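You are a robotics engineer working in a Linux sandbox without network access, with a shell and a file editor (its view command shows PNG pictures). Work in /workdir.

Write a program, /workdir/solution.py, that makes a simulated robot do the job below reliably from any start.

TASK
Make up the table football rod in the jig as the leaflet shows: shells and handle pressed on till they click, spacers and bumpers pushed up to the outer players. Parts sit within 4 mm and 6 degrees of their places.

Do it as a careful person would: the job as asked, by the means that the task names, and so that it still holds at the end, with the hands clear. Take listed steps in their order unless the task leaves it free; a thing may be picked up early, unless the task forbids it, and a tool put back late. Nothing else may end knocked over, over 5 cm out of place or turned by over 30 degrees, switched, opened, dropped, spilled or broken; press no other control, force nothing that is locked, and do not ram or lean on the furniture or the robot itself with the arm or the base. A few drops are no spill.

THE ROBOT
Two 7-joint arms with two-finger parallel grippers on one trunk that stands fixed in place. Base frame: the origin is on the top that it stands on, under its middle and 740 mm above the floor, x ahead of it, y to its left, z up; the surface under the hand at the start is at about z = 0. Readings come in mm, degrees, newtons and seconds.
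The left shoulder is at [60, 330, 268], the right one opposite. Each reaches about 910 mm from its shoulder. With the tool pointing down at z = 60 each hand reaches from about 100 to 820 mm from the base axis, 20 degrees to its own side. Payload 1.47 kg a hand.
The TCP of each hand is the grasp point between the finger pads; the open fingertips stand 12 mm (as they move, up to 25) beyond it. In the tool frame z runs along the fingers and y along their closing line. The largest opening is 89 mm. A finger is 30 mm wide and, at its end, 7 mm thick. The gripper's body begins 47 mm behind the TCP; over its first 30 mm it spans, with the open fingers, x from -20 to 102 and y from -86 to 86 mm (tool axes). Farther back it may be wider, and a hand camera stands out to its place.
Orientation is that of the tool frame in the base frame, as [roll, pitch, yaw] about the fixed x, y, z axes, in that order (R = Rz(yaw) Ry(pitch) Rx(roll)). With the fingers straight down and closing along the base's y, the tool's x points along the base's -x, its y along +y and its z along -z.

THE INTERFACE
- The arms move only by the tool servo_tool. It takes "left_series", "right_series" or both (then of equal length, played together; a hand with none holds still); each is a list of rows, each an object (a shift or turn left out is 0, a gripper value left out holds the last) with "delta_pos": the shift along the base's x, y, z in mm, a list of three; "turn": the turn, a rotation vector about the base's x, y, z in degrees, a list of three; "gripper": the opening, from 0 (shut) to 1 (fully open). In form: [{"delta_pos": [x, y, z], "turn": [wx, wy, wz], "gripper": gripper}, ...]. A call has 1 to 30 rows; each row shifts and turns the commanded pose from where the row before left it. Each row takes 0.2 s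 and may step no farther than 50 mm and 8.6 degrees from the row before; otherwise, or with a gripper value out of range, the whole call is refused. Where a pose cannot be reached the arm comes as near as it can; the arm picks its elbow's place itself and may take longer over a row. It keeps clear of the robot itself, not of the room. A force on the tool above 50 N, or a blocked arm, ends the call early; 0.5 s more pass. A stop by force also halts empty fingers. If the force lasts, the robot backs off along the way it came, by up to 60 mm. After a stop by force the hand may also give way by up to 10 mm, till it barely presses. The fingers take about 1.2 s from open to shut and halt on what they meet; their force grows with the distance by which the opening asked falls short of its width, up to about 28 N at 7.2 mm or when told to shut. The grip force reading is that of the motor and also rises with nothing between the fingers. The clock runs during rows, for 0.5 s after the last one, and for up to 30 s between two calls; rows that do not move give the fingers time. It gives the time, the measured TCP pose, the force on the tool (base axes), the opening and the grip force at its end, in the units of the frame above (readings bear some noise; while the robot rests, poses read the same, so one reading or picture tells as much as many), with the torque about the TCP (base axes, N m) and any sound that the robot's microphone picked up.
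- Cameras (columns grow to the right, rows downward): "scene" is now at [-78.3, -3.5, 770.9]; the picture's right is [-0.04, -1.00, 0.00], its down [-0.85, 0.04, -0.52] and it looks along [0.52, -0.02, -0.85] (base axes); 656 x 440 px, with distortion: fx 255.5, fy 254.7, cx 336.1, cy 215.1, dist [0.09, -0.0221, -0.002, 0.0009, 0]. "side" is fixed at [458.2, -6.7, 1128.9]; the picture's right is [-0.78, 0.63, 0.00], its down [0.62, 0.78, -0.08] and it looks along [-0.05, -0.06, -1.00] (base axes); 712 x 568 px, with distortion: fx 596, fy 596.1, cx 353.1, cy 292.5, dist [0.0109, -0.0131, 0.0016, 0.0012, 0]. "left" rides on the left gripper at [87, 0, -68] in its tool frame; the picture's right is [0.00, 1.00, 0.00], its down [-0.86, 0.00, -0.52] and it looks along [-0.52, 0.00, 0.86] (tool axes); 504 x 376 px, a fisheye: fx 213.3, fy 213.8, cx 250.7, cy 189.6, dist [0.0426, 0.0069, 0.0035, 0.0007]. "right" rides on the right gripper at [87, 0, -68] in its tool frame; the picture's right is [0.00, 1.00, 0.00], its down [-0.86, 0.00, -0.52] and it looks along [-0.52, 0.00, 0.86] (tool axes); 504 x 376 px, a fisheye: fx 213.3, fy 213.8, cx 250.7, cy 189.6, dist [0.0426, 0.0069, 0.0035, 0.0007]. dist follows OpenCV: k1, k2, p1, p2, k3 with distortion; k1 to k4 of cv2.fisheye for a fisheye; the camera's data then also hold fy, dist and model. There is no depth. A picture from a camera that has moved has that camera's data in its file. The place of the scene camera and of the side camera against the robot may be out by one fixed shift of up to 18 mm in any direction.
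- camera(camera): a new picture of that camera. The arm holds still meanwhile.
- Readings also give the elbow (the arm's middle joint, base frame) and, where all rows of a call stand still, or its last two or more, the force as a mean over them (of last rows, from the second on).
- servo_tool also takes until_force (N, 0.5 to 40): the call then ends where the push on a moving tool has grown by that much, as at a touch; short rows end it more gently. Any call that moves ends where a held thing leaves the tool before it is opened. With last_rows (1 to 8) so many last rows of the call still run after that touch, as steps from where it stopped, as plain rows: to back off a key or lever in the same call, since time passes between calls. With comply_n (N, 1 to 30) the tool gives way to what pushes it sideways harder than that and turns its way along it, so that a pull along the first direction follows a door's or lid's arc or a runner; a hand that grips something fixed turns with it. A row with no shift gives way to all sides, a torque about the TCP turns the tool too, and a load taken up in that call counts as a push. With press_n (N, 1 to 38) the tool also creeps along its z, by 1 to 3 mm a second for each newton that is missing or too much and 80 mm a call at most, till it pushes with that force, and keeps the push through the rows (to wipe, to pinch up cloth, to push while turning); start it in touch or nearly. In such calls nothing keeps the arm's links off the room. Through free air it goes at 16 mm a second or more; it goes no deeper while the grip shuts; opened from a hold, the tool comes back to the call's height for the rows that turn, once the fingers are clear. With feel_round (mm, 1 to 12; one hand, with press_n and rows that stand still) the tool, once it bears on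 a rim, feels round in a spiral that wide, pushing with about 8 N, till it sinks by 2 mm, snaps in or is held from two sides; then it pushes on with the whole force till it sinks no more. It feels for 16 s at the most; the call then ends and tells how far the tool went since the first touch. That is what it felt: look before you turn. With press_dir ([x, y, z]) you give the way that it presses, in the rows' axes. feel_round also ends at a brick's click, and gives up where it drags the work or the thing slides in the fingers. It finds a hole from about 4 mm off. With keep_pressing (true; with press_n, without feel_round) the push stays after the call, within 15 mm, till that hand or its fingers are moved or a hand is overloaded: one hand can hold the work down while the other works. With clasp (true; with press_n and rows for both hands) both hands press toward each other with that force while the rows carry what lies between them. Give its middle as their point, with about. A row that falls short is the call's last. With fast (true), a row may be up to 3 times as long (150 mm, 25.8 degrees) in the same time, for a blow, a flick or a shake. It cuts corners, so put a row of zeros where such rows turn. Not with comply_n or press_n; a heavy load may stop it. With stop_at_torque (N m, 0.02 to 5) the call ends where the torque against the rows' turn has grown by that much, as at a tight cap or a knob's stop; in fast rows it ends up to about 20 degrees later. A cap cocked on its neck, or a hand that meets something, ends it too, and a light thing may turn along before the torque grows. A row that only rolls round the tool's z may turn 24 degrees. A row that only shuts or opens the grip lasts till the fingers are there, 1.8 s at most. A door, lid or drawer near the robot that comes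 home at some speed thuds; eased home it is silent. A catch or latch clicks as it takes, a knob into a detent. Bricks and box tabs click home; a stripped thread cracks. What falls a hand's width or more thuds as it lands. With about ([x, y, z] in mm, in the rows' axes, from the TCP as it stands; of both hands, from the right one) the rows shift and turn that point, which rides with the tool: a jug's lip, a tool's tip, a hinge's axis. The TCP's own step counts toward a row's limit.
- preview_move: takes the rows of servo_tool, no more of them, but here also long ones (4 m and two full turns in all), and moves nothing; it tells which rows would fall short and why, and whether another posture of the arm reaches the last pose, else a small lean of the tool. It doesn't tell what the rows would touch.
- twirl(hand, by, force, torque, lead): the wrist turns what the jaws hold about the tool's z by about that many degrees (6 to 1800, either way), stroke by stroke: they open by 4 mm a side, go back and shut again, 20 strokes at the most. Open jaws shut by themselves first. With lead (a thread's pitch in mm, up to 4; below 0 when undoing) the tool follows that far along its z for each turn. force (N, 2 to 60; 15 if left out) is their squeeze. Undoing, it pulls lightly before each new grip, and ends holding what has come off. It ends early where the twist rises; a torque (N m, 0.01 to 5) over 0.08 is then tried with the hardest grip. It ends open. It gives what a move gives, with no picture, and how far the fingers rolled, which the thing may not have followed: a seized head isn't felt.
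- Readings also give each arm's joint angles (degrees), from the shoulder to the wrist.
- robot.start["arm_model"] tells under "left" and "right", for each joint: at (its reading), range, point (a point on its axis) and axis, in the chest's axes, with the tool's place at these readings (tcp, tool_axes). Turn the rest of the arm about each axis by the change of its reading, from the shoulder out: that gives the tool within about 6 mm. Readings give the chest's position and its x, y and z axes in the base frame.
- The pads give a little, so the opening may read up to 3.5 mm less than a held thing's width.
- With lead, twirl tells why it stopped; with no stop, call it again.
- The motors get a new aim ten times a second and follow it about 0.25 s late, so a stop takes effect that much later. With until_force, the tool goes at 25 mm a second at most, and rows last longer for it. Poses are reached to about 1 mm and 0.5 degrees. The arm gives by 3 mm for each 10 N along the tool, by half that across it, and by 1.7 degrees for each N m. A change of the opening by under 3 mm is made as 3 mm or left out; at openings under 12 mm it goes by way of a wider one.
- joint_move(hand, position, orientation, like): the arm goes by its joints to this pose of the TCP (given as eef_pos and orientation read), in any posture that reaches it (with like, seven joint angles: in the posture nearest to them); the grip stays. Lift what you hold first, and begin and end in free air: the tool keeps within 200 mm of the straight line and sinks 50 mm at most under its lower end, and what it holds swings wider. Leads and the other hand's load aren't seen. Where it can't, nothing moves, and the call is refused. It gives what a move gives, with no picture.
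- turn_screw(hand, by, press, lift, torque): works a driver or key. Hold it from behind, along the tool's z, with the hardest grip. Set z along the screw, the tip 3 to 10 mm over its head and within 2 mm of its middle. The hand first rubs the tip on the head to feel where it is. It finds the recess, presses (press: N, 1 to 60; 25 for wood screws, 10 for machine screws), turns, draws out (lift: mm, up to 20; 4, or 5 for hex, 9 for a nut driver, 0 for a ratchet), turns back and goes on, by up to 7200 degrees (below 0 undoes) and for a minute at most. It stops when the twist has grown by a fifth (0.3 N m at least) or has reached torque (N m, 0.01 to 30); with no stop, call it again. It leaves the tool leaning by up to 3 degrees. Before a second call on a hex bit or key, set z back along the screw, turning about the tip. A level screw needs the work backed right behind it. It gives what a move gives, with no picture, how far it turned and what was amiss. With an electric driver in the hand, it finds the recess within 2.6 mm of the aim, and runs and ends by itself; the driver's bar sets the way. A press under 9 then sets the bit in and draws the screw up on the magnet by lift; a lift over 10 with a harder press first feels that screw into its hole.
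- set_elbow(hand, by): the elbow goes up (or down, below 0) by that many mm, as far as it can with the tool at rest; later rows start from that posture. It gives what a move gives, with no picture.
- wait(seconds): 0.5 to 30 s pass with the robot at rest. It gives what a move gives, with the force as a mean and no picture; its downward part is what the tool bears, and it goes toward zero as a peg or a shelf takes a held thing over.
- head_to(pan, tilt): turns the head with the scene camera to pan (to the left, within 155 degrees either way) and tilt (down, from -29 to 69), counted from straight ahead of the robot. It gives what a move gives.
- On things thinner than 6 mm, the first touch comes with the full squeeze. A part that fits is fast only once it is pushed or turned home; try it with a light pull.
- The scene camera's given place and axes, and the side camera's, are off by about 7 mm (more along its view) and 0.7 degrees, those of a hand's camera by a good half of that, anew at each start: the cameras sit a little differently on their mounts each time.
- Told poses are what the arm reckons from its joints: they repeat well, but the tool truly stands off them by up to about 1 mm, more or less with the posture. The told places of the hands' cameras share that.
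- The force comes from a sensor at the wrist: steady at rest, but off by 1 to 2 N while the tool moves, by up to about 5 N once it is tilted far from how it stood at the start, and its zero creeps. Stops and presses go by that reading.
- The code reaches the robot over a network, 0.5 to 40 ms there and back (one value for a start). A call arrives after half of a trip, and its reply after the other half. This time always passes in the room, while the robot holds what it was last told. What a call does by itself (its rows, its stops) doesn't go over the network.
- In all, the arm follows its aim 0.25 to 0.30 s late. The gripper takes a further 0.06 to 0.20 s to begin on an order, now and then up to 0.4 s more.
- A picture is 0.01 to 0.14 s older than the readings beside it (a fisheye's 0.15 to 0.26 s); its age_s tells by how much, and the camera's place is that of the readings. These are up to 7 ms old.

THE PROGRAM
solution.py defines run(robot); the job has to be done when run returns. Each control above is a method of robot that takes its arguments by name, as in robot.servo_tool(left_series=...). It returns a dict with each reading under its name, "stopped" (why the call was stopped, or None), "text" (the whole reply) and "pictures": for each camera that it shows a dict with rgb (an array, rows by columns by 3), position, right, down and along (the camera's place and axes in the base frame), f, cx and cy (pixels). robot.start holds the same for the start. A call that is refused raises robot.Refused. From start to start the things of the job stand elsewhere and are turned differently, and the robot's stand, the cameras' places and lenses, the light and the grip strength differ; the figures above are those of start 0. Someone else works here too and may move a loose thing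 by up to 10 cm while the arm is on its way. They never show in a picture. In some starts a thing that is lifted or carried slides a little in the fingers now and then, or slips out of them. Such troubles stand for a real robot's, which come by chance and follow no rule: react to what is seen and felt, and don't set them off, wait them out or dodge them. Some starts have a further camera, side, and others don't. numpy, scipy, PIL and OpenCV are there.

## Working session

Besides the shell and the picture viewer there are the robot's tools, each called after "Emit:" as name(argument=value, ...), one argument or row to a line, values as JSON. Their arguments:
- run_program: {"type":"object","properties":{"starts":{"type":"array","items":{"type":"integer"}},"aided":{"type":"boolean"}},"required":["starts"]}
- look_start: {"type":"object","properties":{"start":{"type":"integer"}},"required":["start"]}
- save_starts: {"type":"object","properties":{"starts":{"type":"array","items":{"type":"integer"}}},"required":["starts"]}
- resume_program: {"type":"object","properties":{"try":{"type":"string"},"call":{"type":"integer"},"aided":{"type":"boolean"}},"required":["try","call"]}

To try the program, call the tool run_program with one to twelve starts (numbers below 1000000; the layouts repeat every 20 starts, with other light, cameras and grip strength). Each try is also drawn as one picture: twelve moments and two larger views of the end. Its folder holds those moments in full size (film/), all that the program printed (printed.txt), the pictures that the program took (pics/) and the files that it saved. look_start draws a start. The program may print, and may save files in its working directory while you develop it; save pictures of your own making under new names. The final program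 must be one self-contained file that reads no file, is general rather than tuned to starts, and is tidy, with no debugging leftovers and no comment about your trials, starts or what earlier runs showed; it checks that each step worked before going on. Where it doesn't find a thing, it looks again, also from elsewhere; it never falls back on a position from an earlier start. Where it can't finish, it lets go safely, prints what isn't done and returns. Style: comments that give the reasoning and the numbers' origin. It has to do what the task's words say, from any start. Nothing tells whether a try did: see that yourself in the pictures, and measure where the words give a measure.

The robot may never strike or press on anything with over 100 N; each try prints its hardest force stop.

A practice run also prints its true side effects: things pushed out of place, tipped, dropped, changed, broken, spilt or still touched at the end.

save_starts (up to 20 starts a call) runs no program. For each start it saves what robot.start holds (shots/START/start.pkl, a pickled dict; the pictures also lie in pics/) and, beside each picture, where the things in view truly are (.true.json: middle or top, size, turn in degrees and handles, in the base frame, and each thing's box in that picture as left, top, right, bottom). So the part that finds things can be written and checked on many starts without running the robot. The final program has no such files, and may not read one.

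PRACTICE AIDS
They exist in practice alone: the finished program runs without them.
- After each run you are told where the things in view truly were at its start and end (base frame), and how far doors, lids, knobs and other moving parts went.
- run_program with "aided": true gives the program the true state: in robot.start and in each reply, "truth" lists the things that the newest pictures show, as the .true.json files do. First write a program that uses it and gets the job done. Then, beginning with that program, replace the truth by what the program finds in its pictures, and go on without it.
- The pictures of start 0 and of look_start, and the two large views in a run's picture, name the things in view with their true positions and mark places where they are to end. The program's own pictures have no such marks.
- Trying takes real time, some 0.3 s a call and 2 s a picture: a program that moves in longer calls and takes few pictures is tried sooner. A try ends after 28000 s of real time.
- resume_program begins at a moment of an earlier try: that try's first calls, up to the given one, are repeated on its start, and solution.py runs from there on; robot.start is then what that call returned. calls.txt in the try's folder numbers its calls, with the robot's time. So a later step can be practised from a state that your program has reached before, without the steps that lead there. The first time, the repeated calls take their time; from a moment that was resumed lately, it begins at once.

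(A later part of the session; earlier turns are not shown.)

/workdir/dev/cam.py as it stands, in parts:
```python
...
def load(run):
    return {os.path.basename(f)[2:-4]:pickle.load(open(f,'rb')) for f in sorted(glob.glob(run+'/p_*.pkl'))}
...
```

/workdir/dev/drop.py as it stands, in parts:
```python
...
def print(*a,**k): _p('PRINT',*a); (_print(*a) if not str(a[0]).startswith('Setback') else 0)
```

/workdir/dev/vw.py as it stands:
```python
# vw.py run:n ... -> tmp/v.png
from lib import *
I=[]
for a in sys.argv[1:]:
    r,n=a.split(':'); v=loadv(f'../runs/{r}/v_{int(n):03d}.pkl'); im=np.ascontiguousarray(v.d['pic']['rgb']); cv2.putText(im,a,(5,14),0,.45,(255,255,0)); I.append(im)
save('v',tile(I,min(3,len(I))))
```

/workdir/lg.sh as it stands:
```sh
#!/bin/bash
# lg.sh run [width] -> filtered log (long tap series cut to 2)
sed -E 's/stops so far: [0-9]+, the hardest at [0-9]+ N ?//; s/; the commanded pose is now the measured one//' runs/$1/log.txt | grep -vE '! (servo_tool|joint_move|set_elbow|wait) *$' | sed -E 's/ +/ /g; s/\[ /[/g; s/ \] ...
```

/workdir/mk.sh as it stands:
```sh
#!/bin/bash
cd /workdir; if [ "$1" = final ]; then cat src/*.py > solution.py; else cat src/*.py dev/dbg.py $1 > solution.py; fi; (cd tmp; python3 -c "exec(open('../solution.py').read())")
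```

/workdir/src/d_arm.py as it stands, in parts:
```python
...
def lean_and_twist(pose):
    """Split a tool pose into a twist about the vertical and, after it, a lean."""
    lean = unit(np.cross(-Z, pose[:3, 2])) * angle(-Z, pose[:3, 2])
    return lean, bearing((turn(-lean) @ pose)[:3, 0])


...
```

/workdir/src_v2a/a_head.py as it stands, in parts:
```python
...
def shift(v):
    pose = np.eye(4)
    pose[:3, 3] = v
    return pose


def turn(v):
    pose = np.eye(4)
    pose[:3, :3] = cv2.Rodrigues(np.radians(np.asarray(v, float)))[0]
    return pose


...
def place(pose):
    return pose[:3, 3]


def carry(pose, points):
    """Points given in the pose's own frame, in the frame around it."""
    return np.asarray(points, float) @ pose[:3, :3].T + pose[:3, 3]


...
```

Emit:
run_program(
  starts=[20,22,23,25,27,29,30,32,33,37],
  aided=true,
)

```text
start 20: the program ran to its end; ended at 1452 s after 734 calls; force stops 0; side effects: none; picture: runs/024_start20/film.png
truly, at the start (base frame, mm): player back shell middle [306.0, 343.0, 10.0], turned -144.0 degrees; player back shell middle [551.0, 305.0, 10.0], turned 172.0 degrees; player back shell middle [246.0, 196.0, 10.0], turned 16.0 degrees; steel rod middle [366.0, -87.0, 30.0], turned -3.0 degrees; nylon spacer middle [438.0, 7.0, 22.0], turned 90.0 degrees; rubber bumper middle [438.0, -48.0, 25.0], turned 90.0 degrees; nylon spacer middle [436.0, -268.0, 22.0], turned 90.0 degrees; rubber bumper middle [435.0, -323.0, 25.0], turned 90.0 degrees; player front shell middle [251.0, -425.0, 7.0], turned 17.0 degrees; player front shell middle [560.0, -392.0, 7.0], turned -102.0 degrees; player front shell middle [392.0, -526.0, 7.0], turned -180.0 degrees; rod handle middle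 [437.0, -160.0, 27.0], turned -90.0 degrees; leaflet middle [588.0, -62.0, 133.0], turned -87.0 degrees; grooved batten middle [437.0, -158.0, 6.0], turned -90.0 degrees; rod rest middle [367.0, -85.0, 16.0], turned -93.0 degrees
truly, at the end (base frame, mm): player back shell middle [240.0, 59.0, 34.0], turned -90.0 degrees; player back shell middle [240.0, -239.0, 34.0], turned -90.0 degrees; player back shell middle [240.0, -89.0, 34.0], turned -90.0 degrees; steel rod middle [255.0, -120.0, 38.0], turned 0.0 degrees; nylon spacer middle [256.0, 85.0, 37.0], turned 0.0 degrees; rubber bumper middle [255.0, 104.0, 37.0], turned 180.0 degrees; nylon spacer middle [254.0, -261.0, 37.0], turned 180.0 degrees; rubber bumper middle [254.0, -280.0, 37.0], turned 180.0 degrees; player front shell middle [240.0, -89.0, 45.0], turned -90.0 degrees; player front shell middle [239.0, -239.0, 45.0], turned -90.0 degrees; player front shell middle [240.0, 59.0, 45.0], turned -90.0 degrees; rod handle middle [474.0, -165.0, 16.0], turned 174.0 degrees
Not done, or not made sure of: the handle.

start 22: the program ran to its end; ended at 1317 s after 693 calls; force stops 0; side effects: none; picture: runs/024_start22/film.png
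truly, at the start (base frame, mm): player back shell middle [287.0, 316.0, 10.0], turned -79.0 degrees; player back shell middle [452.0, 284.0, 10.0], turned 36.0 degrees; player back shell middle [160.0, 237.0, 10.0], turned -100.0 degrees; steel rod middle [331.0, -19.0, 30.0], turned 1.0 degrees; nylon spacer middle [428.0, 123.0, 22.0], turned 90.0 degrees; rubber bumper middle [427.0, 68.0, 25.0], turned 90.0 degrees; nylon spacer middle [427.0, -152.0, 22.0], turned 90.0 degrees; rubber bumper middle [427.0, -207.0, 25.0], turned 90.0 degrees; player front shell middle [419.0, -409.0, 7.0], turned -38.0 degrees; player front shell middle [225.0, -324.0, 7.0], turned 157.0 degrees; player front shell middle [249.0, -593.0, 7.0], turned 84.0 degrees; rod handle middle [427.0, -44.0, 27.0], turned -90.0 degrees; leaflet middle [577.0, -30.0, 133.0], turned -94.0 degrees; rod rest middle [331.0, -17.0, 16.0], turned -89.0 degrees; grooved batten middle [427.0, -42.0, 6.0], turned -90.0 degrees
truly, at the end (base frame, mm): player back shell middle [191.0, 109.0, 34.0], turned -90.0 degrees; player back shell middle [190.0, -189.0, 34.0], turned -90.0 degrees; player back shell middle [191.0, -39.0, 34.0], turned -90.0 degrees; steel rod middle [206.0, -72.0, 38.0], turned 0.0 degrees; nylon spacer middle [206.0, 132.0, 37.0], turned 180.0 degrees; rubber bumper middle [206.0, 151.0, 37.0], turned 0.0 degrees; nylon spacer middle [205.0, -211.0, 37.0], turned 180.0 degrees; rubber bumper middle [205.0, -230.0, 37.0], turned 180.0 degrees; player front shell middle [191.0, 109.0, 45.0], turned -90.0 degrees; player front shell middle [190.0, -189.0, 45.0], turned -90.0 degrees; player front shell middle [191.0, -39.0, 45.0], turned -90.0 degrees; rod handle middle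 [205.0, -342.0, 38.0], turned 0.0 degrees
The rod is made up.

start 23: the program ran to its end; ended at 1510 s after 819 calls; force stops 0; side effects: none; picture: runs/024_start23/film.png
truly, at the start (base frame, mm): player back shell middle [495.0, 298.0, 10.0], turned -178.0 degrees; player back shell middle [346.0, 311.0, 10.0], turned 141.0 degrees; player back shell middle [219.0, 237.0, 10.0], turned 119.0 degrees; steel rod middle [385.0, -33.0, 30.0], turned -1.0 degrees; nylon spacer middle [507.0, 163.0, 22.0], turned 80.0 degrees; rubber bumper middle [498.0, 109.0, 25.0], turned 80.0 degrees; nylon spacer middle [461.0, -108.0, 22.0], turned 80.0 degrees; rubber bumper middle [452.0, -162.0, 25.0], turned 80.0 degrees; player front shell middle [337.0, -269.0, 7.0], turned 14.0 degrees; player front shell middle [221.0, -355.0, 7.0], turned 61.0 degrees; player front shell middle [528.0, -372.0, 7.0], turned -171.0 degrees; rod handle middle [479.0, -2.0, 27.0], turned -100.0 degrees; rod rest middle [385.0, -31.0, 16.0], turned -91.0 degrees; grooved batten middle [480.0, 0.0, 6.0], turned -100.0 degrees; leaflet middle [650.0, -1.0, 133.0], turned -89.0 degrees
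truly, at the end (base frame, mm): player back shell middle [240.0, -140.0, 34.0], turned -90.0 degrees; player back shell middle [241.0, 160.0, 34.0], turned -90.0 degrees; player back shell middle [240.0, 9.0, 34.0], turned -90.0 degrees; steel rod middle [255.0, -25.0, 38.0], turned 0.0 degrees; nylon spacer middle [351.0, 99.0, 6.0], turned 124.0 degrees; rubber bumper middle [497.0, 109.0, 25.0], turned -93.0 degrees; nylon spacer middle [461.0, -108.0, 22.0], turned -30.0 degrees; rubber bumper middle [452.0, -162.0, 25.0], turned -89.0 degrees; player front shell middle [241.0, 160.0, 45.0], turned -90.0 degrees; player front shell middle [239.0, -140.0, 45.0], turned -90.0 degrees; player front shell middle [240.0, 9.0, 45.0], turned -90.0 degrees; rod handle middle [479.0, -2.0, 27.0], turned -100.0 degrees
Not done, or not made sure of: the left spacer, the right spacer, the left bumper, the right bumper, the handle.

start 25: the program ran to its end; ended at 1227 s after 688 calls; force stops 0; side effects: none; picture: runs/024_start25/film.png
truly, at the start (base frame, mm): player back shell middle [161.0, 148.0, 10.0], turned -96.0 degrees; player back shell middle [251.0, 360.0, 10.0], turned 51.0 degrees; player back shell middle [290.0, 237.0, 10.0], turned -59.0 degrees; steel rod middle [327.0, -111.0, 30.0], turned 1.0 degrees; nylon spacer middle [391.0, 102.0, 22.0], turned 95.0 degrees; rubber bumper middle [396.0, 47.0, 25.0], turned 95.0 degrees; nylon spacer middle [415.0, -172.0, 22.0], turned 95.0 degrees; rubber bumper middle [420.0, -227.0, 25.0], turned 95.0 degrees; player front shell middle [311.0, -362.0, 7.0], turned -144.0 degrees; player front shell middle [446.0, -503.0, 7.0], turned 146.0 degrees; player front shell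 middle [223.0, -525.0, 7.0], turned 61.0 degrees; rod handle middle [406.0, -64.0, 27.0], turned -85.0 degrees; leaflet middle [558.0, -157.0, 133.0], turned -89.0 degrees; grooved batten middle [405.0, -62.0, 6.0], turned -85.0 degrees; rod rest middle [328.0, -109.0, 16.0], turned -89.0 degrees
truly, at the end (base frame, mm): player back shell middle [190.0, -90.0, 34.0], turned -90.0 degrees; player back shell middle [190.0, -240.0, 34.0], turned -90.0 degrees; player back shell middle [190.0, 59.0, 34.0], turned -90.0 degrees; steel rod middle [205.0, -124.0, 38.0], turned 0.0 degrees; nylon spacer middle [205.0, 81.0, 37.0], turned 180.0 degrees; rubber bumper middle [396.0, 47.0, 25.0], turned 5.0 degrees; nylon spacer middle [228.0, -376.0, 6.0], turned -48.0 degrees; rubber bumper middle [421.0, -227.0, 25.0], turned -174.0 degrees; player front shell middle [190.0, -240.0, 45.0], turned -90.0 degrees; player front shell middle [190.0, -90.0, 45.0], turned -90.0 degrees; player front shell middle [190.0, 59.0, 45.0], turned -90.0 degrees; rod handle middle [406.0, -64.0, 27.0], turned -83.0 degrees
Not done, or not made sure of: the right spacer, the left bumper, the right bumper, the handle.

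start 27: the program ran to its end; ended at 1193 s after 647 calls; force stops 0; side effects: none; picture: runs/024_start27/film.png
truly, at the start (base frame, mm): player back shell middle [450.0, 331.0, 10.0], turned -87.0 degrees; player back shell middle [315.0, 190.0, 10.0], turned -89.0 degrees; player back shell middle [194.0, 330.0, 10.0], turned 64.0 degrees; steel rod middle [357.0, -169.0, 30.0], turned 0.0 degrees; nylon spacer middle [420.0, 6.0, 22.0], turned 90.0 degrees; rubber bumper middle [419.0, -49.0, 25.0], turned 90.0 degrees; nylon spacer middle [418.0, -269.0, 22.0], turned 90.0 degrees; rubber bumper middle [418.0, -324.0, 25.0], turned 90.0 degrees; player front shell middle [419.0, -443.0, 7.0], turned -134.0 degrees; player front shell middle [343.0, -643.0, 7.0], turned -142.0 degrees; player front shell middle [292.0, -462.0, 7.0], turned -116.0 degrees; rod handle middle [419.0, -161.0, 27.0], turned -90.0 degrees; grooved batten middle [419.0, -159.0, 6.0], turned -90.0 degrees; rod rest middle [357.0, -167.0, 16.0], turned -90.0 degrees; leaflet middle [610.0, -233.0, 133.0], turned -95.0 degrees
truly, at the end (base frame, mm): player back shell middle [240.0, -239.0, 34.0], turned -90.0 degrees; player back shell middle [241.0, 60.0, 34.0], turned -90.0 degrees; player back shell middle [240.0, -89.0, 34.0], turned -90.0 degrees; steel rod middle [255.0, -120.0, 38.0], turned 0.0 degrees; nylon spacer middle [256.0, 86.0, 37.0], turned 180.0 degrees; rubber bumper middle [256.0, 105.0, 37.0], turned 180.0 degrees; nylon spacer middle [254.0, -261.0, 37.0], turned 180.0 degrees; rubber bumper middle [254.0, -280.0, 37.0], turned 0.0 degrees; player front shell middle [241.0, 60.0, 45.0], turned -90.0 degrees; player front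 shell middle [240.0, -89.0, 45.0], turned -90.0 degrees; player front shell middle [239.0, -239.0, 45.0], turned -90.0 degrees; rod handle middle [-35.0, -435.0, 17.0], turned 165.0 degrees
Not done, or not made sure of: the handle.

start 29: the program ran to its end; ended at 1095 s after 597 calls; force stops 0; side effects: none; picture: runs/024_start29/film.png
truly, at the start (base frame, mm): player back shell middle [410.0, 282.0, 10.0], turned -102.0 degrees; player back shell middle [427.0, 176.0, 10.0], turned -80.0 degrees; player back shell middle [245.0, 143.0, 10.0], turned 136.0 degrees; steel rod middle [373.0, -172.0, 30.0], turned 0.0 degrees; nylon spacer middle [482.0, 27.0, 22.0], turned 88.0 degrees; rubber bumper middle [480.0, -28.0, 25.0], turned 88.0 degrees; nylon spacer middle [470.0, -248.0, 22.0], turned 88.0 degrees; rubber bumper middle [468.0, -303.0, 25.0], turned 88.0 degrees; player front shell middle [275.0, -535.0, 7.0], turned -117.0 degrees; player front shell middle [317.0, -394.0, 7.0], turned 111.0 degrees; player front shell middle [498.0, -636.0, 7.0], turned 60.0 degrees; rod handle middle [475.0, -140.0, 27.0], turned -92.0 degrees; grooved batten middle [475.0, -138.0, 6.0], turned -92.0 degrees; rod rest middle [373.0, -170.0, 16.0], turned -90.0 degrees; leaflet middle [639.0, -227.0, 133.0], turned -95.0 degrees
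truly, at the end (base frame, mm): player back shell middle [240.0, -139.0, 34.0], turned -90.0 degrees; player back shell middle [240.0, -289.0, 34.0], turned -90.0 degrees; player back shell middle [240.0, 9.0, 34.0], turned -90.0 degrees; steel rod middle [254.0, -172.0, 38.0], turned 0.0 degrees; nylon spacer middle [254.0, 32.0, 37.0], turned 0.0 degrees; rubber bumper middle [254.0, 51.0, 37.0], turned 0.0 degrees; nylon spacer middle [255.0, -311.0, 37.0], turned 0.0 degrees; rubber bumper middle [254.0, -330.0, 37.0], turned 180.0 degrees; player front shell middle [240.0, -289.0, 45.0], turned -90.0 degrees; player front shell middle [239.0, -139.0, 45.0], turned -90.0 degrees; player front shell middle [239.0, 9.0, 45.0], turned -90.0 degrees; rod handle middle [255.0, -442.0, 38.0], turned -180.0 degrees
The rod is made up.

start 30: the program ran to its end; ended at 1330 s after 652 calls; force stops 0; side effects: none; picture: runs/024_start30/film.png
truly, at the start (base frame, mm): player back shell middle [202.0, 264.0, 10.0], turned 174.0 degrees; player back shell middle [304.0, 252.0, 10.0], turned -147.0 degrees; player back shell middle [498.0, 135.0, 10.0], turned 75.0 degrees; steel rod middle [333.0, -160.0, 30.0], turned 1.0 degrees; nylon spacer middle [399.0, 18.0, 22.0], turned 92.0 degrees; rubber bumper middle [401.0, -37.0, 25.0], turned 92.0 degrees; nylon spacer middle [408.0, -257.0, 22.0], turned 92.0 degrees; rubber bumper middle [410.0, -312.0, 25.0], turned 92.0 degrees; player front shell middle [275.0, -378.0, 7.0], turned 121.0 degrees; player front shell middle [287.0, -508.0, 7.0], turned -83.0 degrees; player front shell middle [255.0, -653.0, 7.0], turned -121.0 degrees; rod handle middle [405.0, -149.0, 27.0],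 turned -88.0 degrees; leaflet middle [552.0, -156.0, 133.0], turned -92.0 degrees; grooved batten middle [405.0, -147.0, 6.0], turned -88.0 degrees; rod rest middle [334.0, -157.0, 16.0], turned -89.0 degrees
truly, at the end (base frame, mm): player back shell middle [190.0, -239.0, 34.0], turned -90.0 degrees; player back shell middle [190.0, 61.0, 34.0], turned -90.0 degrees; player back shell middle [190.0, -90.0, 34.0], turned -90.0 degrees; steel rod middle [310.0, -4.0, 29.0], turned -27.0 degrees; nylon spacer middle [399.0, 17.0, 22.0], turned -178.0 degrees; rubber bumper middle [365.0, -40.0, 15.0], turned 2.0 degrees; nylon spacer middle [410.0, -257.0, 22.0], turned 2.0 degrees; rubber bumper middle [445.0, -306.0, 22.0], turned 178.0 degrees; player front shell middle [275.0, -378.0, 7.0], turned 121.0 degrees; player front shell middle [287.0, -508.0, 7.0], turned -83.0 degrees; player front shell middle [255.0, -653.0, 7.0], turned -121.0 degrees; rod handle middle [369.0, -153.0, 16.0], turned 3.0 degrees
Not done, or not made sure of: the rod, the middle front shell, the left front shell, the right front shell, the left spacer, the right spacer, the left bumper, the right bumper, the handle.

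start 32: the program ran to its end; ended at 1169 s after 620 calls; force stops 0; side effects: none; picture: runs/024_start32/film.png
truly, at the start (base frame, mm): player back shell middle [462.0, 406.0, 10.0], turned 145.0 degrees; player back shell middle [185.0, 361.0, 10.0], turned -129.0 degrees; player back shell middle [461.0, 258.0, 10.0], turned 62.0 degrees; steel rod middle [363.0, -15.0, 30.0], turned 2.0 degrees; nylon spacer middle [466.0, 160.0, 22.0], turned 89.0 degrees; rubber bumper middle [465.0, 105.0, 25.0], turned 89.0 degrees; nylon spacer middle [459.0, -115.0, 22.0], turned 89.0 degrees; rubber bumper middle [458.0, -170.0, 25.0], turned 89.0 degrees; player front shell middle [445.0, -309.0, 7.0], turned 79.0 degrees; player front shell middle [249.0, -426.0, 7.0], turned 100.0 degrees; player front shell middle [310.0, -285.0, 7.0], turned -60.0 degrees; rod handle middle [462.0, -7.0, 27.0], turned -91.0 degrees; rod rest middle [364.0, -12.0, 16.0], turned -88.0 degrees; grooved batten middle [462.0, -5.0, 6.0], turned -91.0 degrees; leaflet middle [611.0, -29.0, 133.0], turned -93.0 degrees
truly, at the end (base frame, mm): player back shell middle [240.0, 11.0, 34.0], turned -90.0 degrees; player back shell middle [240.0, 159.0, 34.0], turned -90.0 degrees; player back shell middle [240.0, -139.0, 34.0], turned -90.0 degrees; steel rod middle [255.0, -22.0, 38.0], turned 0.0 degrees; nylon spacer middle [255.0, 182.0, 37.0], turned -180.0 degrees; rubber bumper middle [255.0, 201.0, 37.0], turned -180.0 degrees; nylon spacer middle [255.0, -161.0, 37.0], turned 0.0 degrees; rubber bumper middle [256.0, -180.0, 37.0], turned 180.0 degrees; player front shell middle [240.0, 159.0, 45.0], turned -90.0 degrees; player front shell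 middle [240.0, -139.0, 45.0], turned -90.0 degrees; player front shell middle [240.0, 11.0, 45.0], turned -90.0 degrees; rod handle middle [256.0, -292.0, 38.0], turned 0.0 degrees
The rod is made up.

start 33: the program ran to its end; ended at 1130 s after 599 calls; force stops 0; side effects: none; picture: runs/024_start33/film.png
truly, at the start (base frame, mm): player back shell middle [338.0, 488.0, 10.0], turned -103.0 degrees; player back shell middle [236.0, 391.0, 10.0], turned -73.0 degrees; player back shell middle [351.0, 233.0, 10.0], turned 79.0 degrees; steel rod middle [350.0, -77.0, 30.0], turned -2.0 degrees; nylon spacer middle [439.0, 147.0, 22.0], turned 87.0 degrees; rubber bumper middle [436.0, 92.0, 25.0], turned 87.0 degrees; nylon spacer middle [425.0, -128.0, 22.0], turned 87.0 degrees; rubber bumper middle [423.0, -182.0, 25.0], turned 87.0 degrees; player front shell middle [452.0, -276.0, 7.0], turned 100.0 degrees; player front shell middle [252.0, -453.0, 7.0], turned 94.0 degrees; player front shell middle [416.0, -444.0, 7.0], turned -171.0 degrees; rod handle middle [431.0, -20.0, 27.0], turned -93.0 degrees; leaflet middle [628.0, 10.0, 133.0], turned -98.0 degrees; grooved batten middle [431.0, -18.0, 6.0], turned -93.0 degrees; rod rest middle [350.0, -74.0, 16.0], turned -92.0 degrees
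truly, at the end (base frame, mm): player back shell middle [240.0, 11.0, 34.0], turned -90.0 degrees; player back shell middle [240.0, 159.0, 34.0], turned -90.0 degrees; player back shell middle [240.0, -139.0, 34.0], turned -90.0 degrees; steel rod middle [255.0, -22.0, 38.0], turned 0.0 degrees; nylon spacer middle [255.0, 183.0, 37.0], turned 0.0 degrees; rubber bumper middle [255.0, 202.0, 37.0], turned 0.0 degrees; nylon spacer middle [255.0, -161.0, 37.0], turned 180.0 degrees; rubber bumper middle [255.0, -180.0, 37.0], turned 180.0 degrees; player front shell middle [240.0, 159.0, 45.0], turned -90.0 degrees; player front shell middle [240.0, -139.0, 45.0], turned -90.0 degrees; player front shell middle [240.0, 11.0, 45.0], turned -90.0 degrees; rod handle middle [255.0, -292.0, 38.0], turned 180.0 degrees
The rod is made up.

start 37: the program ran to its end; ended at 1361 s after 729 calls; force stops 2, the hardest at 50 N; side effects: none; picture: runs/024_start37/film.png
truly, at the start (base frame, mm): player back shell middle [152.0, 583.0, 10.0], turned 112.0 degrees; player back shell middle [263.0, 477.0, 10.0], turned -164.0 degrees; player back shell middle [407.0, 533.0, 10.0], turned 84.0 degrees; steel rod middle [374.0, 133.0, 30.0], turned -2.0 degrees; nylon spacer middle [456.0, 349.0, 22.0], turned 90.0 degrees; rubber bumper middle [457.0, 294.0, 25.0], turned 90.0 degrees; nylon spacer middle [458.0, 74.0, 22.0], turned 90.0 degrees; rubber bumper middle [458.0, 19.0, 25.0], turned 90.0 degrees; player front shell middle [344.0, -393.0, 7.0], turned 65.0 degrees; player front shell middle [397.0, -185.0, 7.0], turned 12.0 degrees; player front shell middle [224.0, -236.0, 7.0], turned -140.0 degrees; rod handle middle [457.0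, 182.0, 27.0], turned -90.0 degrees; leaflet middle [630.0, 161.0, 133.0], turned -84.0 degrees; rod rest middle [374.0, 136.0, 16.0], turned -92.0 degrees; grooved batten middle [457.0, 184.0, 6.0], turned -90.0 degrees
truly, at the end (base frame, mm): player back shell middle [241.0, 210.0, 34.0], turned -90.0 degrees; player back shell middle [241.0, 360.0, 34.0], turned -90.0 degrees; player back shell middle [241.0, 59.0, 34.0], turned -90.0 degrees; steel rod middle [255.0, 178.0, 38.0], turned 0.0 degrees; nylon spacer middle [456.0, 349.0, 22.0], turned 90.0 degrees; rubber bumper middle [457.0, 294.0, 25.0], turned 90.0 degrees; nylon spacer middle [458.0, 74.0, 22.0], turned 90.0 degrees; rubber bumper middle [458.0, 19.0, 25.0], turned 90.0 degrees; player front shell middle [241.0, 59.0, 45.0], turned -90.0 degrees; player front shell middle [241.0, 210.0, 45.0], turned -90.0 degrees; player front shell middle [241.0, 360.0, 45.0], turned -90.0 degrees; rod handle middle [457.0, 182.0, 27.0], turned -90.0 degrees
Not done, or not made sure of: the right front shell, the left spacer, the right spacer, the left bumper, the right bumper, the handle.
```

```bash
cd /workdir; ./mk.sh; for r in 37 23 25; do echo == $r; ./lg.sh 024_start$r 190 | awk '/DROP/{n=0; s=""} {n++; if(n<24) s=s"\n"$0} END{print s}'; grep PRINT runs/024_start$r/log.txt | cut -d' ' -f3- | cut -c1-100 | sort | uniq -c; done
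```

```text
== 37

c83 DROP back row 0
c87 truth [(array([152., 583., 10]), 112.0, 0), (array([263., 477., 10]), -164.0, 0), (array([399., 522., 10]), 58.0, 0)] hand [393.4 534.4 63.4]
c87 PRINT Setback: dropped on purpose.
c97 STUDY back [26, 27, 28] [406.9 532.9 34.8] -> ba [399.1 522.2 0.6] up [0 0 1] err [0.1 0.3 0.1] 0.4 tilt 0
c100 TAKE left back cost 29 w 31.6 [399.1 522.2 0] tw 148/0 -> [238.9 60.2 24] tw 0/0
c104 fit locate back [29] [1 -0.3 0 0 0.2 0.4] share 0.99 pres 0.81 err [0.6 0.2 -0.5] 0.3 tilt 0
c111 fit see_load back [30] [0 0 0.5 -0.1 -0.1 0.1] share 0.84 pres 0.61 err [-0.2 -0.1 0.3] 0.2 tilt 0
c113 feel lay l [0 0 -16] -> True went [1.2 -0.2 -11.9] at [252.8 59.9 52.2] F [-0.1 -0.2 0.3] g 32.0
c121 fit inspect back [31, 32] [0.7 -0.4 0.4 0 -0.8 0.3] share 0.80 pres 0.72 err [-0.1 -0.2 -0.1] 0.2 tilt 0
c124 TAKE left back cost 27 w 31.6 [154.6 583.5 0] tw -159/0 -> [238.6 210.2 24] tw 0/0
c128 fit locate back [33] [-0.4 1 0 0.1 0.2 1.9] share 0.97 pres 0.77 err [-0.2 0.5 -0.5] -0.1 tilt 0
c135 fit see_load back [34] [0 0 0.3 -0.1 -0.2 -0.2] share 0.82 pres 0.64 err [0.3 -0.2 0.7] -0.4 tilt 0
c137 feel lay l [0 0 -16] -> True went [0 -1.1 -5.7] at [252.8 209 58.3] F [-0.3 0.2 0.2] g 32.0
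c139 feel lay l [0 0 -16] -> True went [0.7 -0.1 -5.6] at [252.5 209 58.4] F [0.4 -0.1 0.2] g 32.0
  ...5 c145 feel lay l [0 0 -16] -> True went [0.2 -0.3 -11] at [254 210.8 53] F [-0.2 -0.3 -0.4] g 32.0
c154 fit inspect back [35, 36] [1.2 0.5 0.1 0 -0.9 -0.2] share 0.88 pres 0.75 err [-0.4 -0.3 -0.4] -0.2 tilt 0
c157 TAKE left back cost 38 w 31.6 [264.6 479 0] tw -78/12 -> [238.3 360.2 24] tw 0/12
c160 fit locate back [37] [0.4 -2.2 -0.1 0 -0.1 1] share 0.81 pres 0.68 err [-0.3 0.2 -0.6] -0.3 tilt 0
c167 fit see_load back [38] [0 0 0.7 0 0.5 -0.2] share 0.72 pres 0.49 err [-0.1 0 0.4] -0.6 tilt 0
c169 feel lay l [0 0 -16] -> True went [-0.2 0.3 -12.2] at [255.3 360.4 54.7] F [-0.4 0.3 0.4] g 32.0
c176 fit inspect back [39, 40] [-0.1 0.2 0.3 0.1 -0.2 -0.3] share 0.84 pres 0.75 err [-0.3 0.3 -0.2] -0.4 tilt 0
c180 TAKE right front cost 26 w 31.6 [343.2 -392 0] tw -26/0 -> [358.2 -344.4 0] tw -90/0
c183 fit locate front [41] [-0.1 0.5 0.4 0 -0.2 1.4] share 0.76 pres 0.70 err [-1.3 1.3 0.6] -0.3 tilt 0
      1 PRINT Not done, or not made sure of: the right front shell, the left spacer, the right spacer, the l
      1 PRINT Setback: dropped on purpose.
      2 PRINT Setback: stopped in row 2 (left hand): the force on the tool passed its limit at 50 N (the rea
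     17 PRINT Setback: the right front shell has not gone home.
== 23

c389 DROP spacer row 2
c393 truth [(array([346., 100., 6]), 129.0, 180), (array([461., -108., 22]), -30.0, 90)] hand [413.6 199.3 110.1]
c393 PRINT Setback: dropped on purpose.
c402 STUDY spacer [70, 71, 72] [412.7 200 38] -> None err [66.7 100 32] -45.5 tilt 180
c428 STUDY spacer [79, 80, 81] [347.6 97.6 12.5] -> sp [345.1 101.9 8.5] up [0.8 0.1 0.5] err [-0.9 1.9 2.5] -57.4 tilt 180
c428 seen lea bat rod sp[348 98]/59:0.80 sp[555 -203]/45:0.79 sp[745 591]/108:0.78
c428 PRINT Setback: no hand can bring the left spacer to its place.
c436 STUDY spacer [82, 83, 84] [345.1 101.9 8.5] -> sp [345.2 100.7 5.7] up [-1 -0.1 0.2] err [-0.8 0.7 -0.3] -19.8 tilt 180
c436 PRINT Setback: no hand can bring the left spacer to its place.
c446 STUDY spacer [85, 86, 87] [345.2 100.7 5.7] -> sp [345.2 100.2 6] up [-1 0 -0] err [-0.8 0.2 -0] -36.6 tilt 180
c446 PRINT Setback: no hand can bring the left spacer to its place.
c454 STUDY spacer [88, 89, 90] [345.2 100.2 6] -> sp [345.7 100.4 6.3] up [1 0.1 0] err [-0.3 0.4 0.3] -38.2 tilt 180
c454 PRINT Setback: no hand can bring the left spacer to its place.
c462 STUDY spacer [91, 92, 93] [345.7 100.4 6.3] -> sp [345.1 101.6 8.6] up [-0.8 -0.6 0] err [-0.9 1.6 2.6] 40.5 tilt 180
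c467 TAKE left spacer cost 74 w 25 [345.1 101.6 8.6] tw -11/7 -> [255.4 181.8 38] tw -86/46
c470 fit locate spacer [94] [-0.8 -0.8 -3.1 0 0.1 0] share 0.75 pres 0.74 err [-3.9 1.3 1.3] 40.5 tilt 180
c477 fit see_load spacer [95] [0 -0.1 2.6 0 0 -0] share 0.24 pres 0.57 err [-0.1 3.2 0.6] 50.0 tilt 127
c480 feel thread l [-0.1 -22 0] -> True went [0.7 -6.1 0.4] at [257.4 278 44.8] F [-0.1 0.2 0.8] g 24.5
c481 feel thread l [-0.7 -15.9 -0.4] -> True went [-0.1 0.1 -0.1] at [257.3 278.1 44.7] F [-0.2 0.7 -0.4] g 24.5
  ...42 c541 feel thread l [0.6 -9.8 0.7] -> True went [-0.2 -0.1 0.1] at [258.6 271.8 47.4] F [-0.8 0.9 -0.6] g 24.0
c542 PRINT Setback: the left spacer does not go over the rod's end.
c546 feel set_down l [0 0 -30] -> True went [-0.4 0 -23.7] at [332.8 103 31.1] F [-0.1 0.1 -0.2] g 24.0
c556 STUDY spacer [96, 97, 98] [342.1 101.3 7.3] -> sp [346.2 100.8 10.5] up [0.8 0.5 0.2] err [0.2 0.8 2.5] -35.4 tilt 171
      1 PRINT Not done, or not made sure of: the left spacer, the right spacer, the left bumper, the right b
      1 PRINT Setback: a front shell does not lie where it did.
      2 PRINT Setback: dropped on purpose.
     14 PRINT Setback: no hand can bring the left spacer to its place.
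      3 PRINT Setback: the left spacer does not go over the rod's end.
== 25

c411 DROP spacer row 8
c415 truth [(array([205., 81., 37]), 180.0, 90), (array([228., -376., 6]), -48.0, 180)] hand [210.6 -406 110.1]
c415 PRINT Setback: dropped on purpose.
c427 STUDY spacer [62, 63, 64] [205 -406.3 38] -> None err [-23 -30.3 32] -42.1 tilt 180
c453 STUDY spacer [71, 72, 73] [235 -370.8 12.5] -> sp [227.1 -374.9 9.8] up [0.8 -0.5 0.2] err [-0.9 1.1 3.8] 28.7 tilt 180
c453 seen lea bat rod sp[235 -371]/78:0.82 sp[699 492]/110:0.79 sp[483 -364]/89:0.74
c453 PRINT Setback: no hand can bring the right spacer to its place.
c463 STUDY spacer [74, 75, 76] [227.1 -374.9 9.8] -> sp [227.6 -374.3 10] up [0.9 0.2 0.4] err [-0.4 1.7 4] -1.7 tilt 180
c463 PRINT Setback: no hand can bring the right spacer to its place.
c473 STUDY spacer [77, 78, 79] [227.6 -374.3 10] -> sp [227.2 -374.3 10.6] up [0.8 -0.1 0.6] err [-0.8 1.7 4.6] 1.9 tilt 180
c473 PRINT Setback: no hand can bring the right spacer to its place.
c485 STUDY spacer [80, 81, 82] [227.2 -374.3 10.6] -> sp [227.4 -375.1 10.7] up [0.9 0.1 0.5] err [-0.6 0.9 4.7] -10.9 tilt 180
c485 PRINT Setback: no hand can bring the right spacer to its place.
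c495 STUDY spacer [83, 84, 85] [227.4 -375.1 10.7] -> sp [227.5 -375.2 6.3] up [1 0 0.1] err [-0.5 0.8 0.3] -36.3 tilt 180
c495 PRINT Setback: no hand can bring the right spacer to its place.
c505 STUDY spacer [86, 87, 88] [227.5 -375.2 6.3] -> sp [227.8 -374.6 10.3] up [0.8 -0.2 0.5] err [-0.2 1.4 4.3] -17.4 tilt 180
c505 PRINT Setback: no hand can bring the right spacer to its place.
c515 STUDY spacer [89, 90, 91] [227.8 -374.6 10.3] -> sp [226.7 -374.5 10.4] up [0.8 -0.3 0.5] err [-1.3 1.5 4.4] 11.5 tilt 180
c515 PRINT Setback: no hand can bring the right spacer to its place.
c525 STUDY spacer [92, 93, 94] [226.7 -374.5 10.4] -> None err [-1.3 1.5 4.4] 11.5 tilt 180
c549 STUDY spacer [101, 102, 103] [233.7 -372.4 12.5] -> sp [227.2 -374.2 9.9] up [0.8 -0.4 0.4] err [-0.8 1.8 3.9] -20.5 tilt 180
c549 seen lea bat rod sp[234 -372]/48:0.87 sp[699 492]/113:0.78 sp[483 -364]/86:0.76
c549 PRINT Setback: no hand can bring the right spacer to its place.
      1 PRINT Not done, or not made sure of: the right spacer, the left bumper, the right bumper, the handle
      2 PRINT Setback: dropped on purpose.
     18 PRINT Setback: no hand can bring the right spacer to its place.
```

```bash
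cd /workdir; ./lg.sh 024_start37 230 | awk '/TAKE . *[a-z]* rod|TAKE (left|right) rod/{p=1} p' | head -70
```

```text
c196 TAKE left rod cost 15 w 14 [373.2 164.7 30] tw -92/0 -> [253.6 210.2 38] tw -90/0
c199 fit locate rod [42] [-2.3 -2.1 0 0 0 -0] share 0.71 pres 0.49 err [-0.5 -0.5 -0] -0.3 tilt 90
c208 feel lay l [0 0 -24] -> True went [0.6 0 -20.2] at [255.1 164.7 50] F [0.3 0.3 -2.7] g 13.6
c216 fit inspect rod [43, 44] [0.3 0.4 -0.5 0 0 0.1] share 0.76 pres 0.74 err [-0.8 -0.1 -0.5] -0.0 tilt 90
c220 TAKE right front cost 26 w 25.6 [396.2 -184.5 0] tw 102/0 -> [238.6 210.2 38] tw 0/0
c223 fit locate front [45] [-1.7 -0.2 0.4 0 -0.1 -0] share 0.95 pres 0.80 err [-0.5 0.4 0.6] -0.0 tilt 0
c230 fit see_load front [46] [-0.4 -0.3 -1.9 0 5.7 -0.5] share 0.96 pres 0.66 err [-0.2 0.3 1.9] 0.4 tilt 7
c232 feel lay r [0 0 -16] -> True went [0.7 1.1 -9.7] at [215.5 211.4 67.6] F [-0.3 -0.2 0.4] g 25.8
c241 fit inspect front [47, 48] [0.4 0.6 2.1 0 -1.5 -0.3] share 0.87 pres 0.74 err [-1.2 -0.1 1.3] -0.2 tilt 1
c249 feel push l [0 0 -14.3] -> True went [0.8 0 -7.5] at [256.4 210.1 77.7] F [-0.2 0 0.6] g 0.0
c252 ! servo_tool heard: snap 24
c255 PUSH the middle front short 0.8 snapped True tw -45/0 seat-truth err [-2.4 0.2 0.2] 0.1 tilt 0
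c258 TAKE left front cost 61 w 25.6 [225.4 -235.1 0] tw -52/12 -> [238.3 360.2 38] tw 0/12
c261 fit locate front [49] [0.5 -1.7 -0.2 0 0.1 1.6] share 0.85 pres 0.68 err [-0.6 0.1 0] -0.3 tilt 0
c269 fit see_load front [50] [0.2 0.1 0 -0.1 0 0] share 0.91 pres 0.68 err [-0.9 0.1 -0.3] -0.2 tilt 0
c271 feel lay l [0 0 -16] -> True went [-0.1 -0.4 -9.4] at [222.1 359.8 70.6] F [-0.4 0.3 0.2] g 25.8
c278 fit inspect front [51, 52] [0.4 -0.2 1.6 0.1 -1.6 0.4] share 0.88 pres 0.73 err [0 0 0.8] 0.4 tilt 1
c283 feel push l [0 0 -14.6] -> True went [-0.3 0.7 -7.9] at [246.6 360.8 80.2] F [-0.6 0 0.8] g 0.0
c286 ! servo_tool heard: snap 24
c289 PUSH the left front short 0.7 snapped True tw -0/12 seat-truth err [-2.7 0.2 0.2] 0.1 tilt 0
c293 TAKE right front cost 25 w 25.6 [358.2 -344.4 0] tw 90/0 -> [238.9 60.2 38] tw 0/0
c297 fit locate front [53] [-1.6 -0.5 0.4 0 0 -0.2] share 0.94 pres 0.82 err [-0.2 0.2 0.6] 0.6 tilt 0
c304 fit see_load front [54] [-0.7 -0.1 0.1 0 0.3 -0.3] share 0.81 pres 0.67 err [-1.3 0.3 0.3] 0.0 tilt 0
c306 feel lay r [0 0 -16] -> True went [0.6 0.7 -10.2] at [218.5 60.9 68.4] F [-0.2 0 0.4] g 25.8
c313 ! joint_move heard: snap
c314 fit inspect front [55, 56] [-0.4 0.6 2.2 0 0 -0.6] share 0.86 pres 0.75 err [-1.6 1.8 2.4] -0.5 tilt 0
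c321 feel push l [0 0 -13.8] -> True went [0.8 0.1 -8.2] at [256.1 60.2 76.5] F [-0.1 0.1 0.7] g 0.0
c330 PUSH the right front short -0.4 snapped False tw -45/0 seat-truth err [-1.1 1.2 0.2] 0.1 tilt 0
c330 PRINT Setback: the right front has not gone home.
c338 fit inspect front [57, 58] [1 -0.6 0.4 0 -0.4 0.1] share 0.85 pres 0.74 err [0.3 0.5 0.6] -0.0 tilt 0
c343 feel push l [0 0 -12] -> True went [0.7 0.3 -6.5] at [256 60.4 76.4] F [-0.2 0.1 0.5] g 0.0
c352 PUSH the right front short -0.5 snapped False tw -90/0 seat-truth err [-1.1 0.2 0.2] 0.1 tilt 0
c352 PRINT Setback: the right front has not gone home.
c359 fit inspect front [59, 60] [0.9 -0.5 -0.1 0 -0.4 0.3] share 0.78 pres 0.75 err [0.2 -0.3 0.1] 0.2 tilt 0
c364 feel push l [0 0 -12] -> True went [0.3 -0.4 -6.5] at [255.6 59.7 76.4] F [-0.3 0.4 0.9] g 0.0
c373 PUSH the right front short -0.5 snapped False tw -0/0 seat-truth err [-2.1 1.2 0.2] 0.1 tilt 0
c373 PRINT Setback: the right front has not gone home.
c380 fit inspect front [61, 62] [1.1 -0.9 0.4 0 -0.4 0.1] share 0.85 pres 0.74 err [-0.6 0.2 0.6] 0.0 tilt 0
c385 feel push l [0 0 -12] -> True went [0.1 -0.2 -6.5] at [255.4 59.9 76.4] F [-0.3 0 0.5] g 0.0
c394 PUSH the right front short -0.5 snapped False tw -135/0 seat-truth err [-2.1 1.2 0.2] 0.1 tilt 0
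c394 PRINT Setback: the right front has not gone home.
c401 fit inspect front [63, 64] [1.4 -0.9 0.2 0 -0.2 0] share 0.85 pres 0.75 err [-0.3 0.2 0.4] -0.1 tilt 0
c406 feel push l [0 0 -12] -> True went [-0.3 -0.5 -6.6] at [255 59.6 76.3] F [-0.3 0.4 0.8] g 0.0
c415 PUSH the right front short -0.6 snapped False tw 45/0 seat-truth err [-2.1 1.2 0.2] 0.1 tilt 0
c415 PRINT Setback: the right front has not gone home.
c423 fit inspect front [65, 66] [1.4 -0.7 0 0.1 -0.5 0.1] share 0.90 pres 0.76 err [-0.3 0.4 0.2] 0.1 tilt 0
c428 feel push l [0 0 -12] -> True went [0.3 0 -6.4] at [255.6 60.1 76.5] F [-0.4 0 0.8] g 0.0
c437 PUSH the right front short -0.4 snapped False tw 180/0 seat-truth err [-2.1 1.2 0.2] 0.1 tilt 0
c437 PRINT Setback: the right front has not gone home.
c445 fit inspect front [67, 68] [1.6 -0.6 0.2 0 -0.5 0.2] share 0.90 pres 0.77 err [-0.1 0.5 0.4] 0.1 tilt 0
c450 feel push l [0 0 -12] -> True went [0 -0.3 -6.5] at [255.3 59.8 76.4] F [-0.3 0.3 0.8] g 0.0
c459 PUSH the right front short -0.5 snapped False tw 90/0 seat-truth err [-2.1 1.2 0.2] 0.1 tilt 0
c459 PRINT Setback: the right front has not gone home.
c466 fit inspect front [69, 70] [1.5 -0.6 -0.1 0 -0.4 0.2] share 0.83 pres 0.78 err [-0.2 0.5 0.1] 0.1 tilt 0
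c471 feel push l [0 0 -12] -> True went [0.5 -0.3 -6.3] at [249.6 66.1 79.2] F [-0.5 0.2 1] g 0.0
c480 PUSH the right front short -0.3 snapped False tw -45/12 seat-truth err [-2.1 1.2 0.2] 0.1 tilt 0
c480 PRINT Setback: the right front has not gone home.
c489 fit inspect front [71, 72] [1.6 -0.7 -0.5 0 0 0.1] share 0.84 pres 0.78 err [0 0.5 -0.3] -0.0 tilt 0
c494 feel push l [0 0 -12] -> True went [-0.4 -0.3 -6.5] at [255 68.7 79] F [-0.1 0.3 0.9] g 0.0
c503 PUSH the right front short -0.5 snapped False tw -90/12 seat-truth err [-2.1 1.2 0.2] 0.1 tilt 0
c503 PRINT Setback: the right front has not gone home.
c510 fit inspect front [73, 74] [1.6 -0.7 -0.5 0 -0.4 0.1] share 0.81 pres 0.77 err [-0.1 0.4 -0.3] 0.0 tilt 0
c515 feel push l [0 0 -12] -> True went [0.2 -0.1 -6.4] at [246.6 60 79.1] F [-0.2 0.1 0.1] g 0.0
c524 PUSH the right front short -0.4 snapped False tw -0/12 seat-truth err [-2.1 1.2 0.2] 0.1 tilt 0
c524 PRINT Setback: the right front has not gone home.
c531 fit inspect front [75, 76] [1.3 -0.7 0.3 0 -0.4 -0.1] share 0.84 pres 0.72 err [-0.4 0.4 0.5] -0.2 tilt 0
c536 feel push l [0 0 -12] -> True went [0.1 0.3 -6.5] at [255.4 51.5 79] F [-0.5 -0.1 1] g 0.0
c545 PUSH the right front short -0.5 snapped False tw -90/12 seat-truth err [-2.1 1.2 0.2] 0.1 tilt 0
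c545 PRINT Setback: the right front has not gone home.
c552 fit inspect front [77, 78] [1.6 -0.7 -0.4 0 -0.3 0.3] share 0.80 pres 0.77 err [-0.1 0.4 -0.2] 0.2 tilt 0
```

```bash
cd /workdir; sed -n 306,316p runs/024_start37/calls.txt; ./lg.sh 024_start37 330 | grep -B2 -A3 "! .*passed its limit" | head -16; grep -c joint_move runs/02[24]*/calls.txt | sed 's/runs.//; s/.calls.txt//' | tr '\n' ' '; grep -c set_elbow runs/02[24]*/calls.txt | cut -d: -f2| tr '\n' ' '; cd dev; python3 -c "
from lib import *
for n in (54,55,56):
    d=pickle.load(open(f'../runs/024_start37/v_{n:03d}.pkl','rb')); print(d['hand'],d['call'],place(d['pose']),lean_and_twist(d['pose']),d['joints'])
import pprint; s=pickle.load(open('../shots/0/start.pkl','rb')); print(s['arm_model']['right'])
D=[]
for f in glob.glob('../runs/02[24]*/calls.txt'):
    L=[l.split() for l in open(f) if l[0].isdigit()]
    D+=[(round(float(b[1])-float(a[1]),1),f[8:19],b[0]) for a,b in zip(L,L[1:]) if b[3]=='joint_move']
print(sorted(D)[::-1][:12],np.percentile([d[0] for d in D],[0,25,50,75,100]))
"
```

```text
306 539.1 s servo_tool
307 540.6 s servo_tool
308 541.9 s servo_tool
309 543.4 s servo_tool
310 545.4 s servo_tool
311 545.4 s camera
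312 549.8 s servo_tool
313 551.6 s joint_move
314 551.7 s camera
315 557.2 s servo_tool
316 558.2 s servo_tool
c618 fit inspect front [83, 84] [1.5 -0.7 -0.2 0 -0.5 0.1] share 0.91 pres 0.76 err [-0.2 0.4 0] 0.0 tilt 0
c623 feel push l [0 0 -12] -> True went [-0.7 -0.1 -6.4] at [260.9 53.7 79.1] F [-0.3 0 0.6] g 0.0
c630 ! servo_tool stopped in row 2 (left hand): the force on the tool passed its limit at 50 N (the readings are from after the stop)
c631 PUSH the right front short -0.4 snapped False tw -45/11 seat-truth err [-2.1 1.2 0.2] 0.1 tilt 0
c631 PRINT Setback: stopped in row 2 (left hand): the force on the tool passed its limit at 50 N (the readings are from after the stop).
c639 fit inspect front [85, 86] [1.2 -0.8 0.1 0 -0.4 0.2] share 0.84 pres 0.74 err [-0.5 0.3 0.3] 0.1 tilt 0
--
c709 fit inspect front [91, 92] [1.3 -0.9 -0.2 0 -0.4 0] share 0.81 pres 0.77 err [-0.4 0.2 -0] -0.1 tilt 0
c715 feel push l [0 0 -12] -> True went [0.5 0.1 -6.5] at [255.8 51.3 79] F [-0.4 0 0.6] g 0.0
c722 ! servo_tool stopped in row 2 (left hand): the force on the tool passed its limit at 50 N (the readings are from after the stop)
c723 PUSH the right front short -0.5 snapped False tw 90/11 seat-truth err [-2.1 1.2 0.2] 0.1 tilt 0
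c723 PRINT Setback: stopped in row 2 (left hand): the force on the tool passed its limit at 50 N (the readings are from after the stop).
c729 PRINT Not done, or not made sure of: the right front, the left spacer, the right spacer, the left bumper, the right bumper, the handle.
022_start21:37 022_start22:25 022_start23:16 022_start25:20 022_start27:17 022_start28:32 022_start29:17 022_start30:20 022_start31:29 022_start32:14 022_start33:17 022_start34:19 024_start20:24 024_start22:36 024_start23:25 024_start25:65 024_start27:22 024_start29:22 024_start30:67 024_start32:16 024_start33:22 024_start37:19 2 0 0 0 0 0 0 0 0 0 0 0 0 0 0 0 0 0 0 0 0 0 right 304 [218.4  60.2  96.7] (array([ 0.2,  0.3, -0. ]), np.float64(0.4994763994965119)) [-4.5, 9.5, 72.2, 137.3, -13.4, 40.5, 77.3]
right 311 [238.7  59.9 110.4] (array([ 0.2,  0.2, -0. ]), np.float64(-0.2003490665592744)) [-6.4, 7.9, 72.0, 135.2, -10.7, 42.8, 73.5]
right 314 [238.6  60.3 110.2] (array([-0.07,  0.21,  0.  ]), np.float64(135.1001745331467)) [32.6, 3.2, 32.8, 135.0, -2.3, 42.6, -68.0]
{'at': [72.87, -44.58, -41.87, 128.08, -28.04, 88.31, -138.87], 'range': [[-175.0, 175.0], [-116.0, 118.0], [-175.0, 175.0], [-3.0, 181.0], [-175.0, 175.0], [-95.0, 178.0], [-175.0, 175.0]], 'point': [[60.0, -330.0, 0.0], [60.0, -330.0, 0.0], [-0.6, -526.5, 208.7], [41.1, -510.2, 236.2], [324.2, -311.0, 295.1], [324.2, -311.0, 295.1], [381.6, -261.0, 198.2]], 'axis': [[0.0, 0.0, 1.0], [-0.9556, 0.2946, 0.0], [-0.2068, -0.6707, 0.7123], [-0.5716, 0.6737, 0.4684], [0.7526, 0.6579, -0.0279], [-0.6582, 0.7528, -0.0017], [0.0023, -0.0002, -1.0]], 'slides': [False, False, False, False, False, False, False], 'tcp': [382.0, -261.0, 48.4], 'tool_axes': [[-1.0, -0.0005, -0.0023], [-0.0005, 1.0, -0.0002], [0.0023, -0.0002, -1.0]]}
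[(7.4, '024_start37', '6'), (7.3, '024_start30', '6'), (7.3, '022_start30', '6'), (7.3, '022_start28', '6'), (7.1, '024_start25', '6'), (7.1, '022_start25', '6'), (6.8, '022_start21', '6'), (3.9, '022_start21', '133'), (3.6, '022_start21', '76'), (3.3, '022_start32', '252'), (3.2, '022_start29', '246'), (3.1, '024_start23', '464')] [0.9 1.2 1.4 1.5 7.4]
```

```bash
cd /workdir/dev; cat > fk.py <<'EOF'
from lib import *
AM=pickle.load(open('../shots/0/start.pkl','rb'))['arm_model']
def fk(hand,q,elbow=False):
    m=AM[hand]; T=np.eye(4)
    for i,(a,p,ax,v) in enumerate(zip(m['at'],m['point'],m['axis'],q)):
        if elbow and i==3: return carry(shift(268*Z)@T,p)
        T=T@shift(p)@turn(np.array(ax)*(v-a))@shift(-np.array(p))
    E=shift(m['tcp']); E[:3,:3]=np.array(m['tool_axes']).T
    return shift(268*Z)@T@E
EOF
python3 -c "
from fk import *
for n in (54,55,56,57):
    d=pickle.load(open(f'../runs/024_start37/v_{n:03d}.pkl','rb')); print(d['call'],place(fk(d['hand'],d['joints'])),fk(d['hand'],d['joints'],1),[(t['name'][7:9],t['centre'],t['yaw'],t['tilt']) for t in d['truth'] if 'shell' in t['name'] and abs(t['centre'][1]-60)<10])
"; python3 vw.py 024_start37:55 024_start37:56; ls ../runs/024_start37/film
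```

```text
304 [218.33  60.14  96.7 ] [ 127.92 -285.14  554.35] [('ba', [241.0, 60.0, 34.0], -90.0, 0), ('fr', [240.0, 60.0, 75.0], -90.0, 0)]
311 [238.16  59.62 110.1 ] [ 121.57 -286.6   556.  ] [('ba', [240.0, 61.0, 34.0], -90.0, 0), ('fr', [240.0, 61.0, 46.0], -91.0, 1)]
314 [238.55  59.95 109.92] [  95.57 -273.41  558.09] [('ba', [240.0, 59.0, 34.0], -90.0, 0), ('fr', [240.0, 59.0, 45.0], -90.0, 0)]
336 [238.74  61.02 110.52] [ 36.8  360.18 563.27] [('ba', [240.0, 59.0, 34.0], -90.0, 0), ('fr', [240.0, 59.0, 45.0], -90.0, 0)]
00_0s.png
01_43s.png
02_97s.png
03_152s.png
04_215s.png
05_315s.png
06_487s.png
07_670s.png
08_827s.png
09_966s.png
10_1187s.png
11_1361s.png
```

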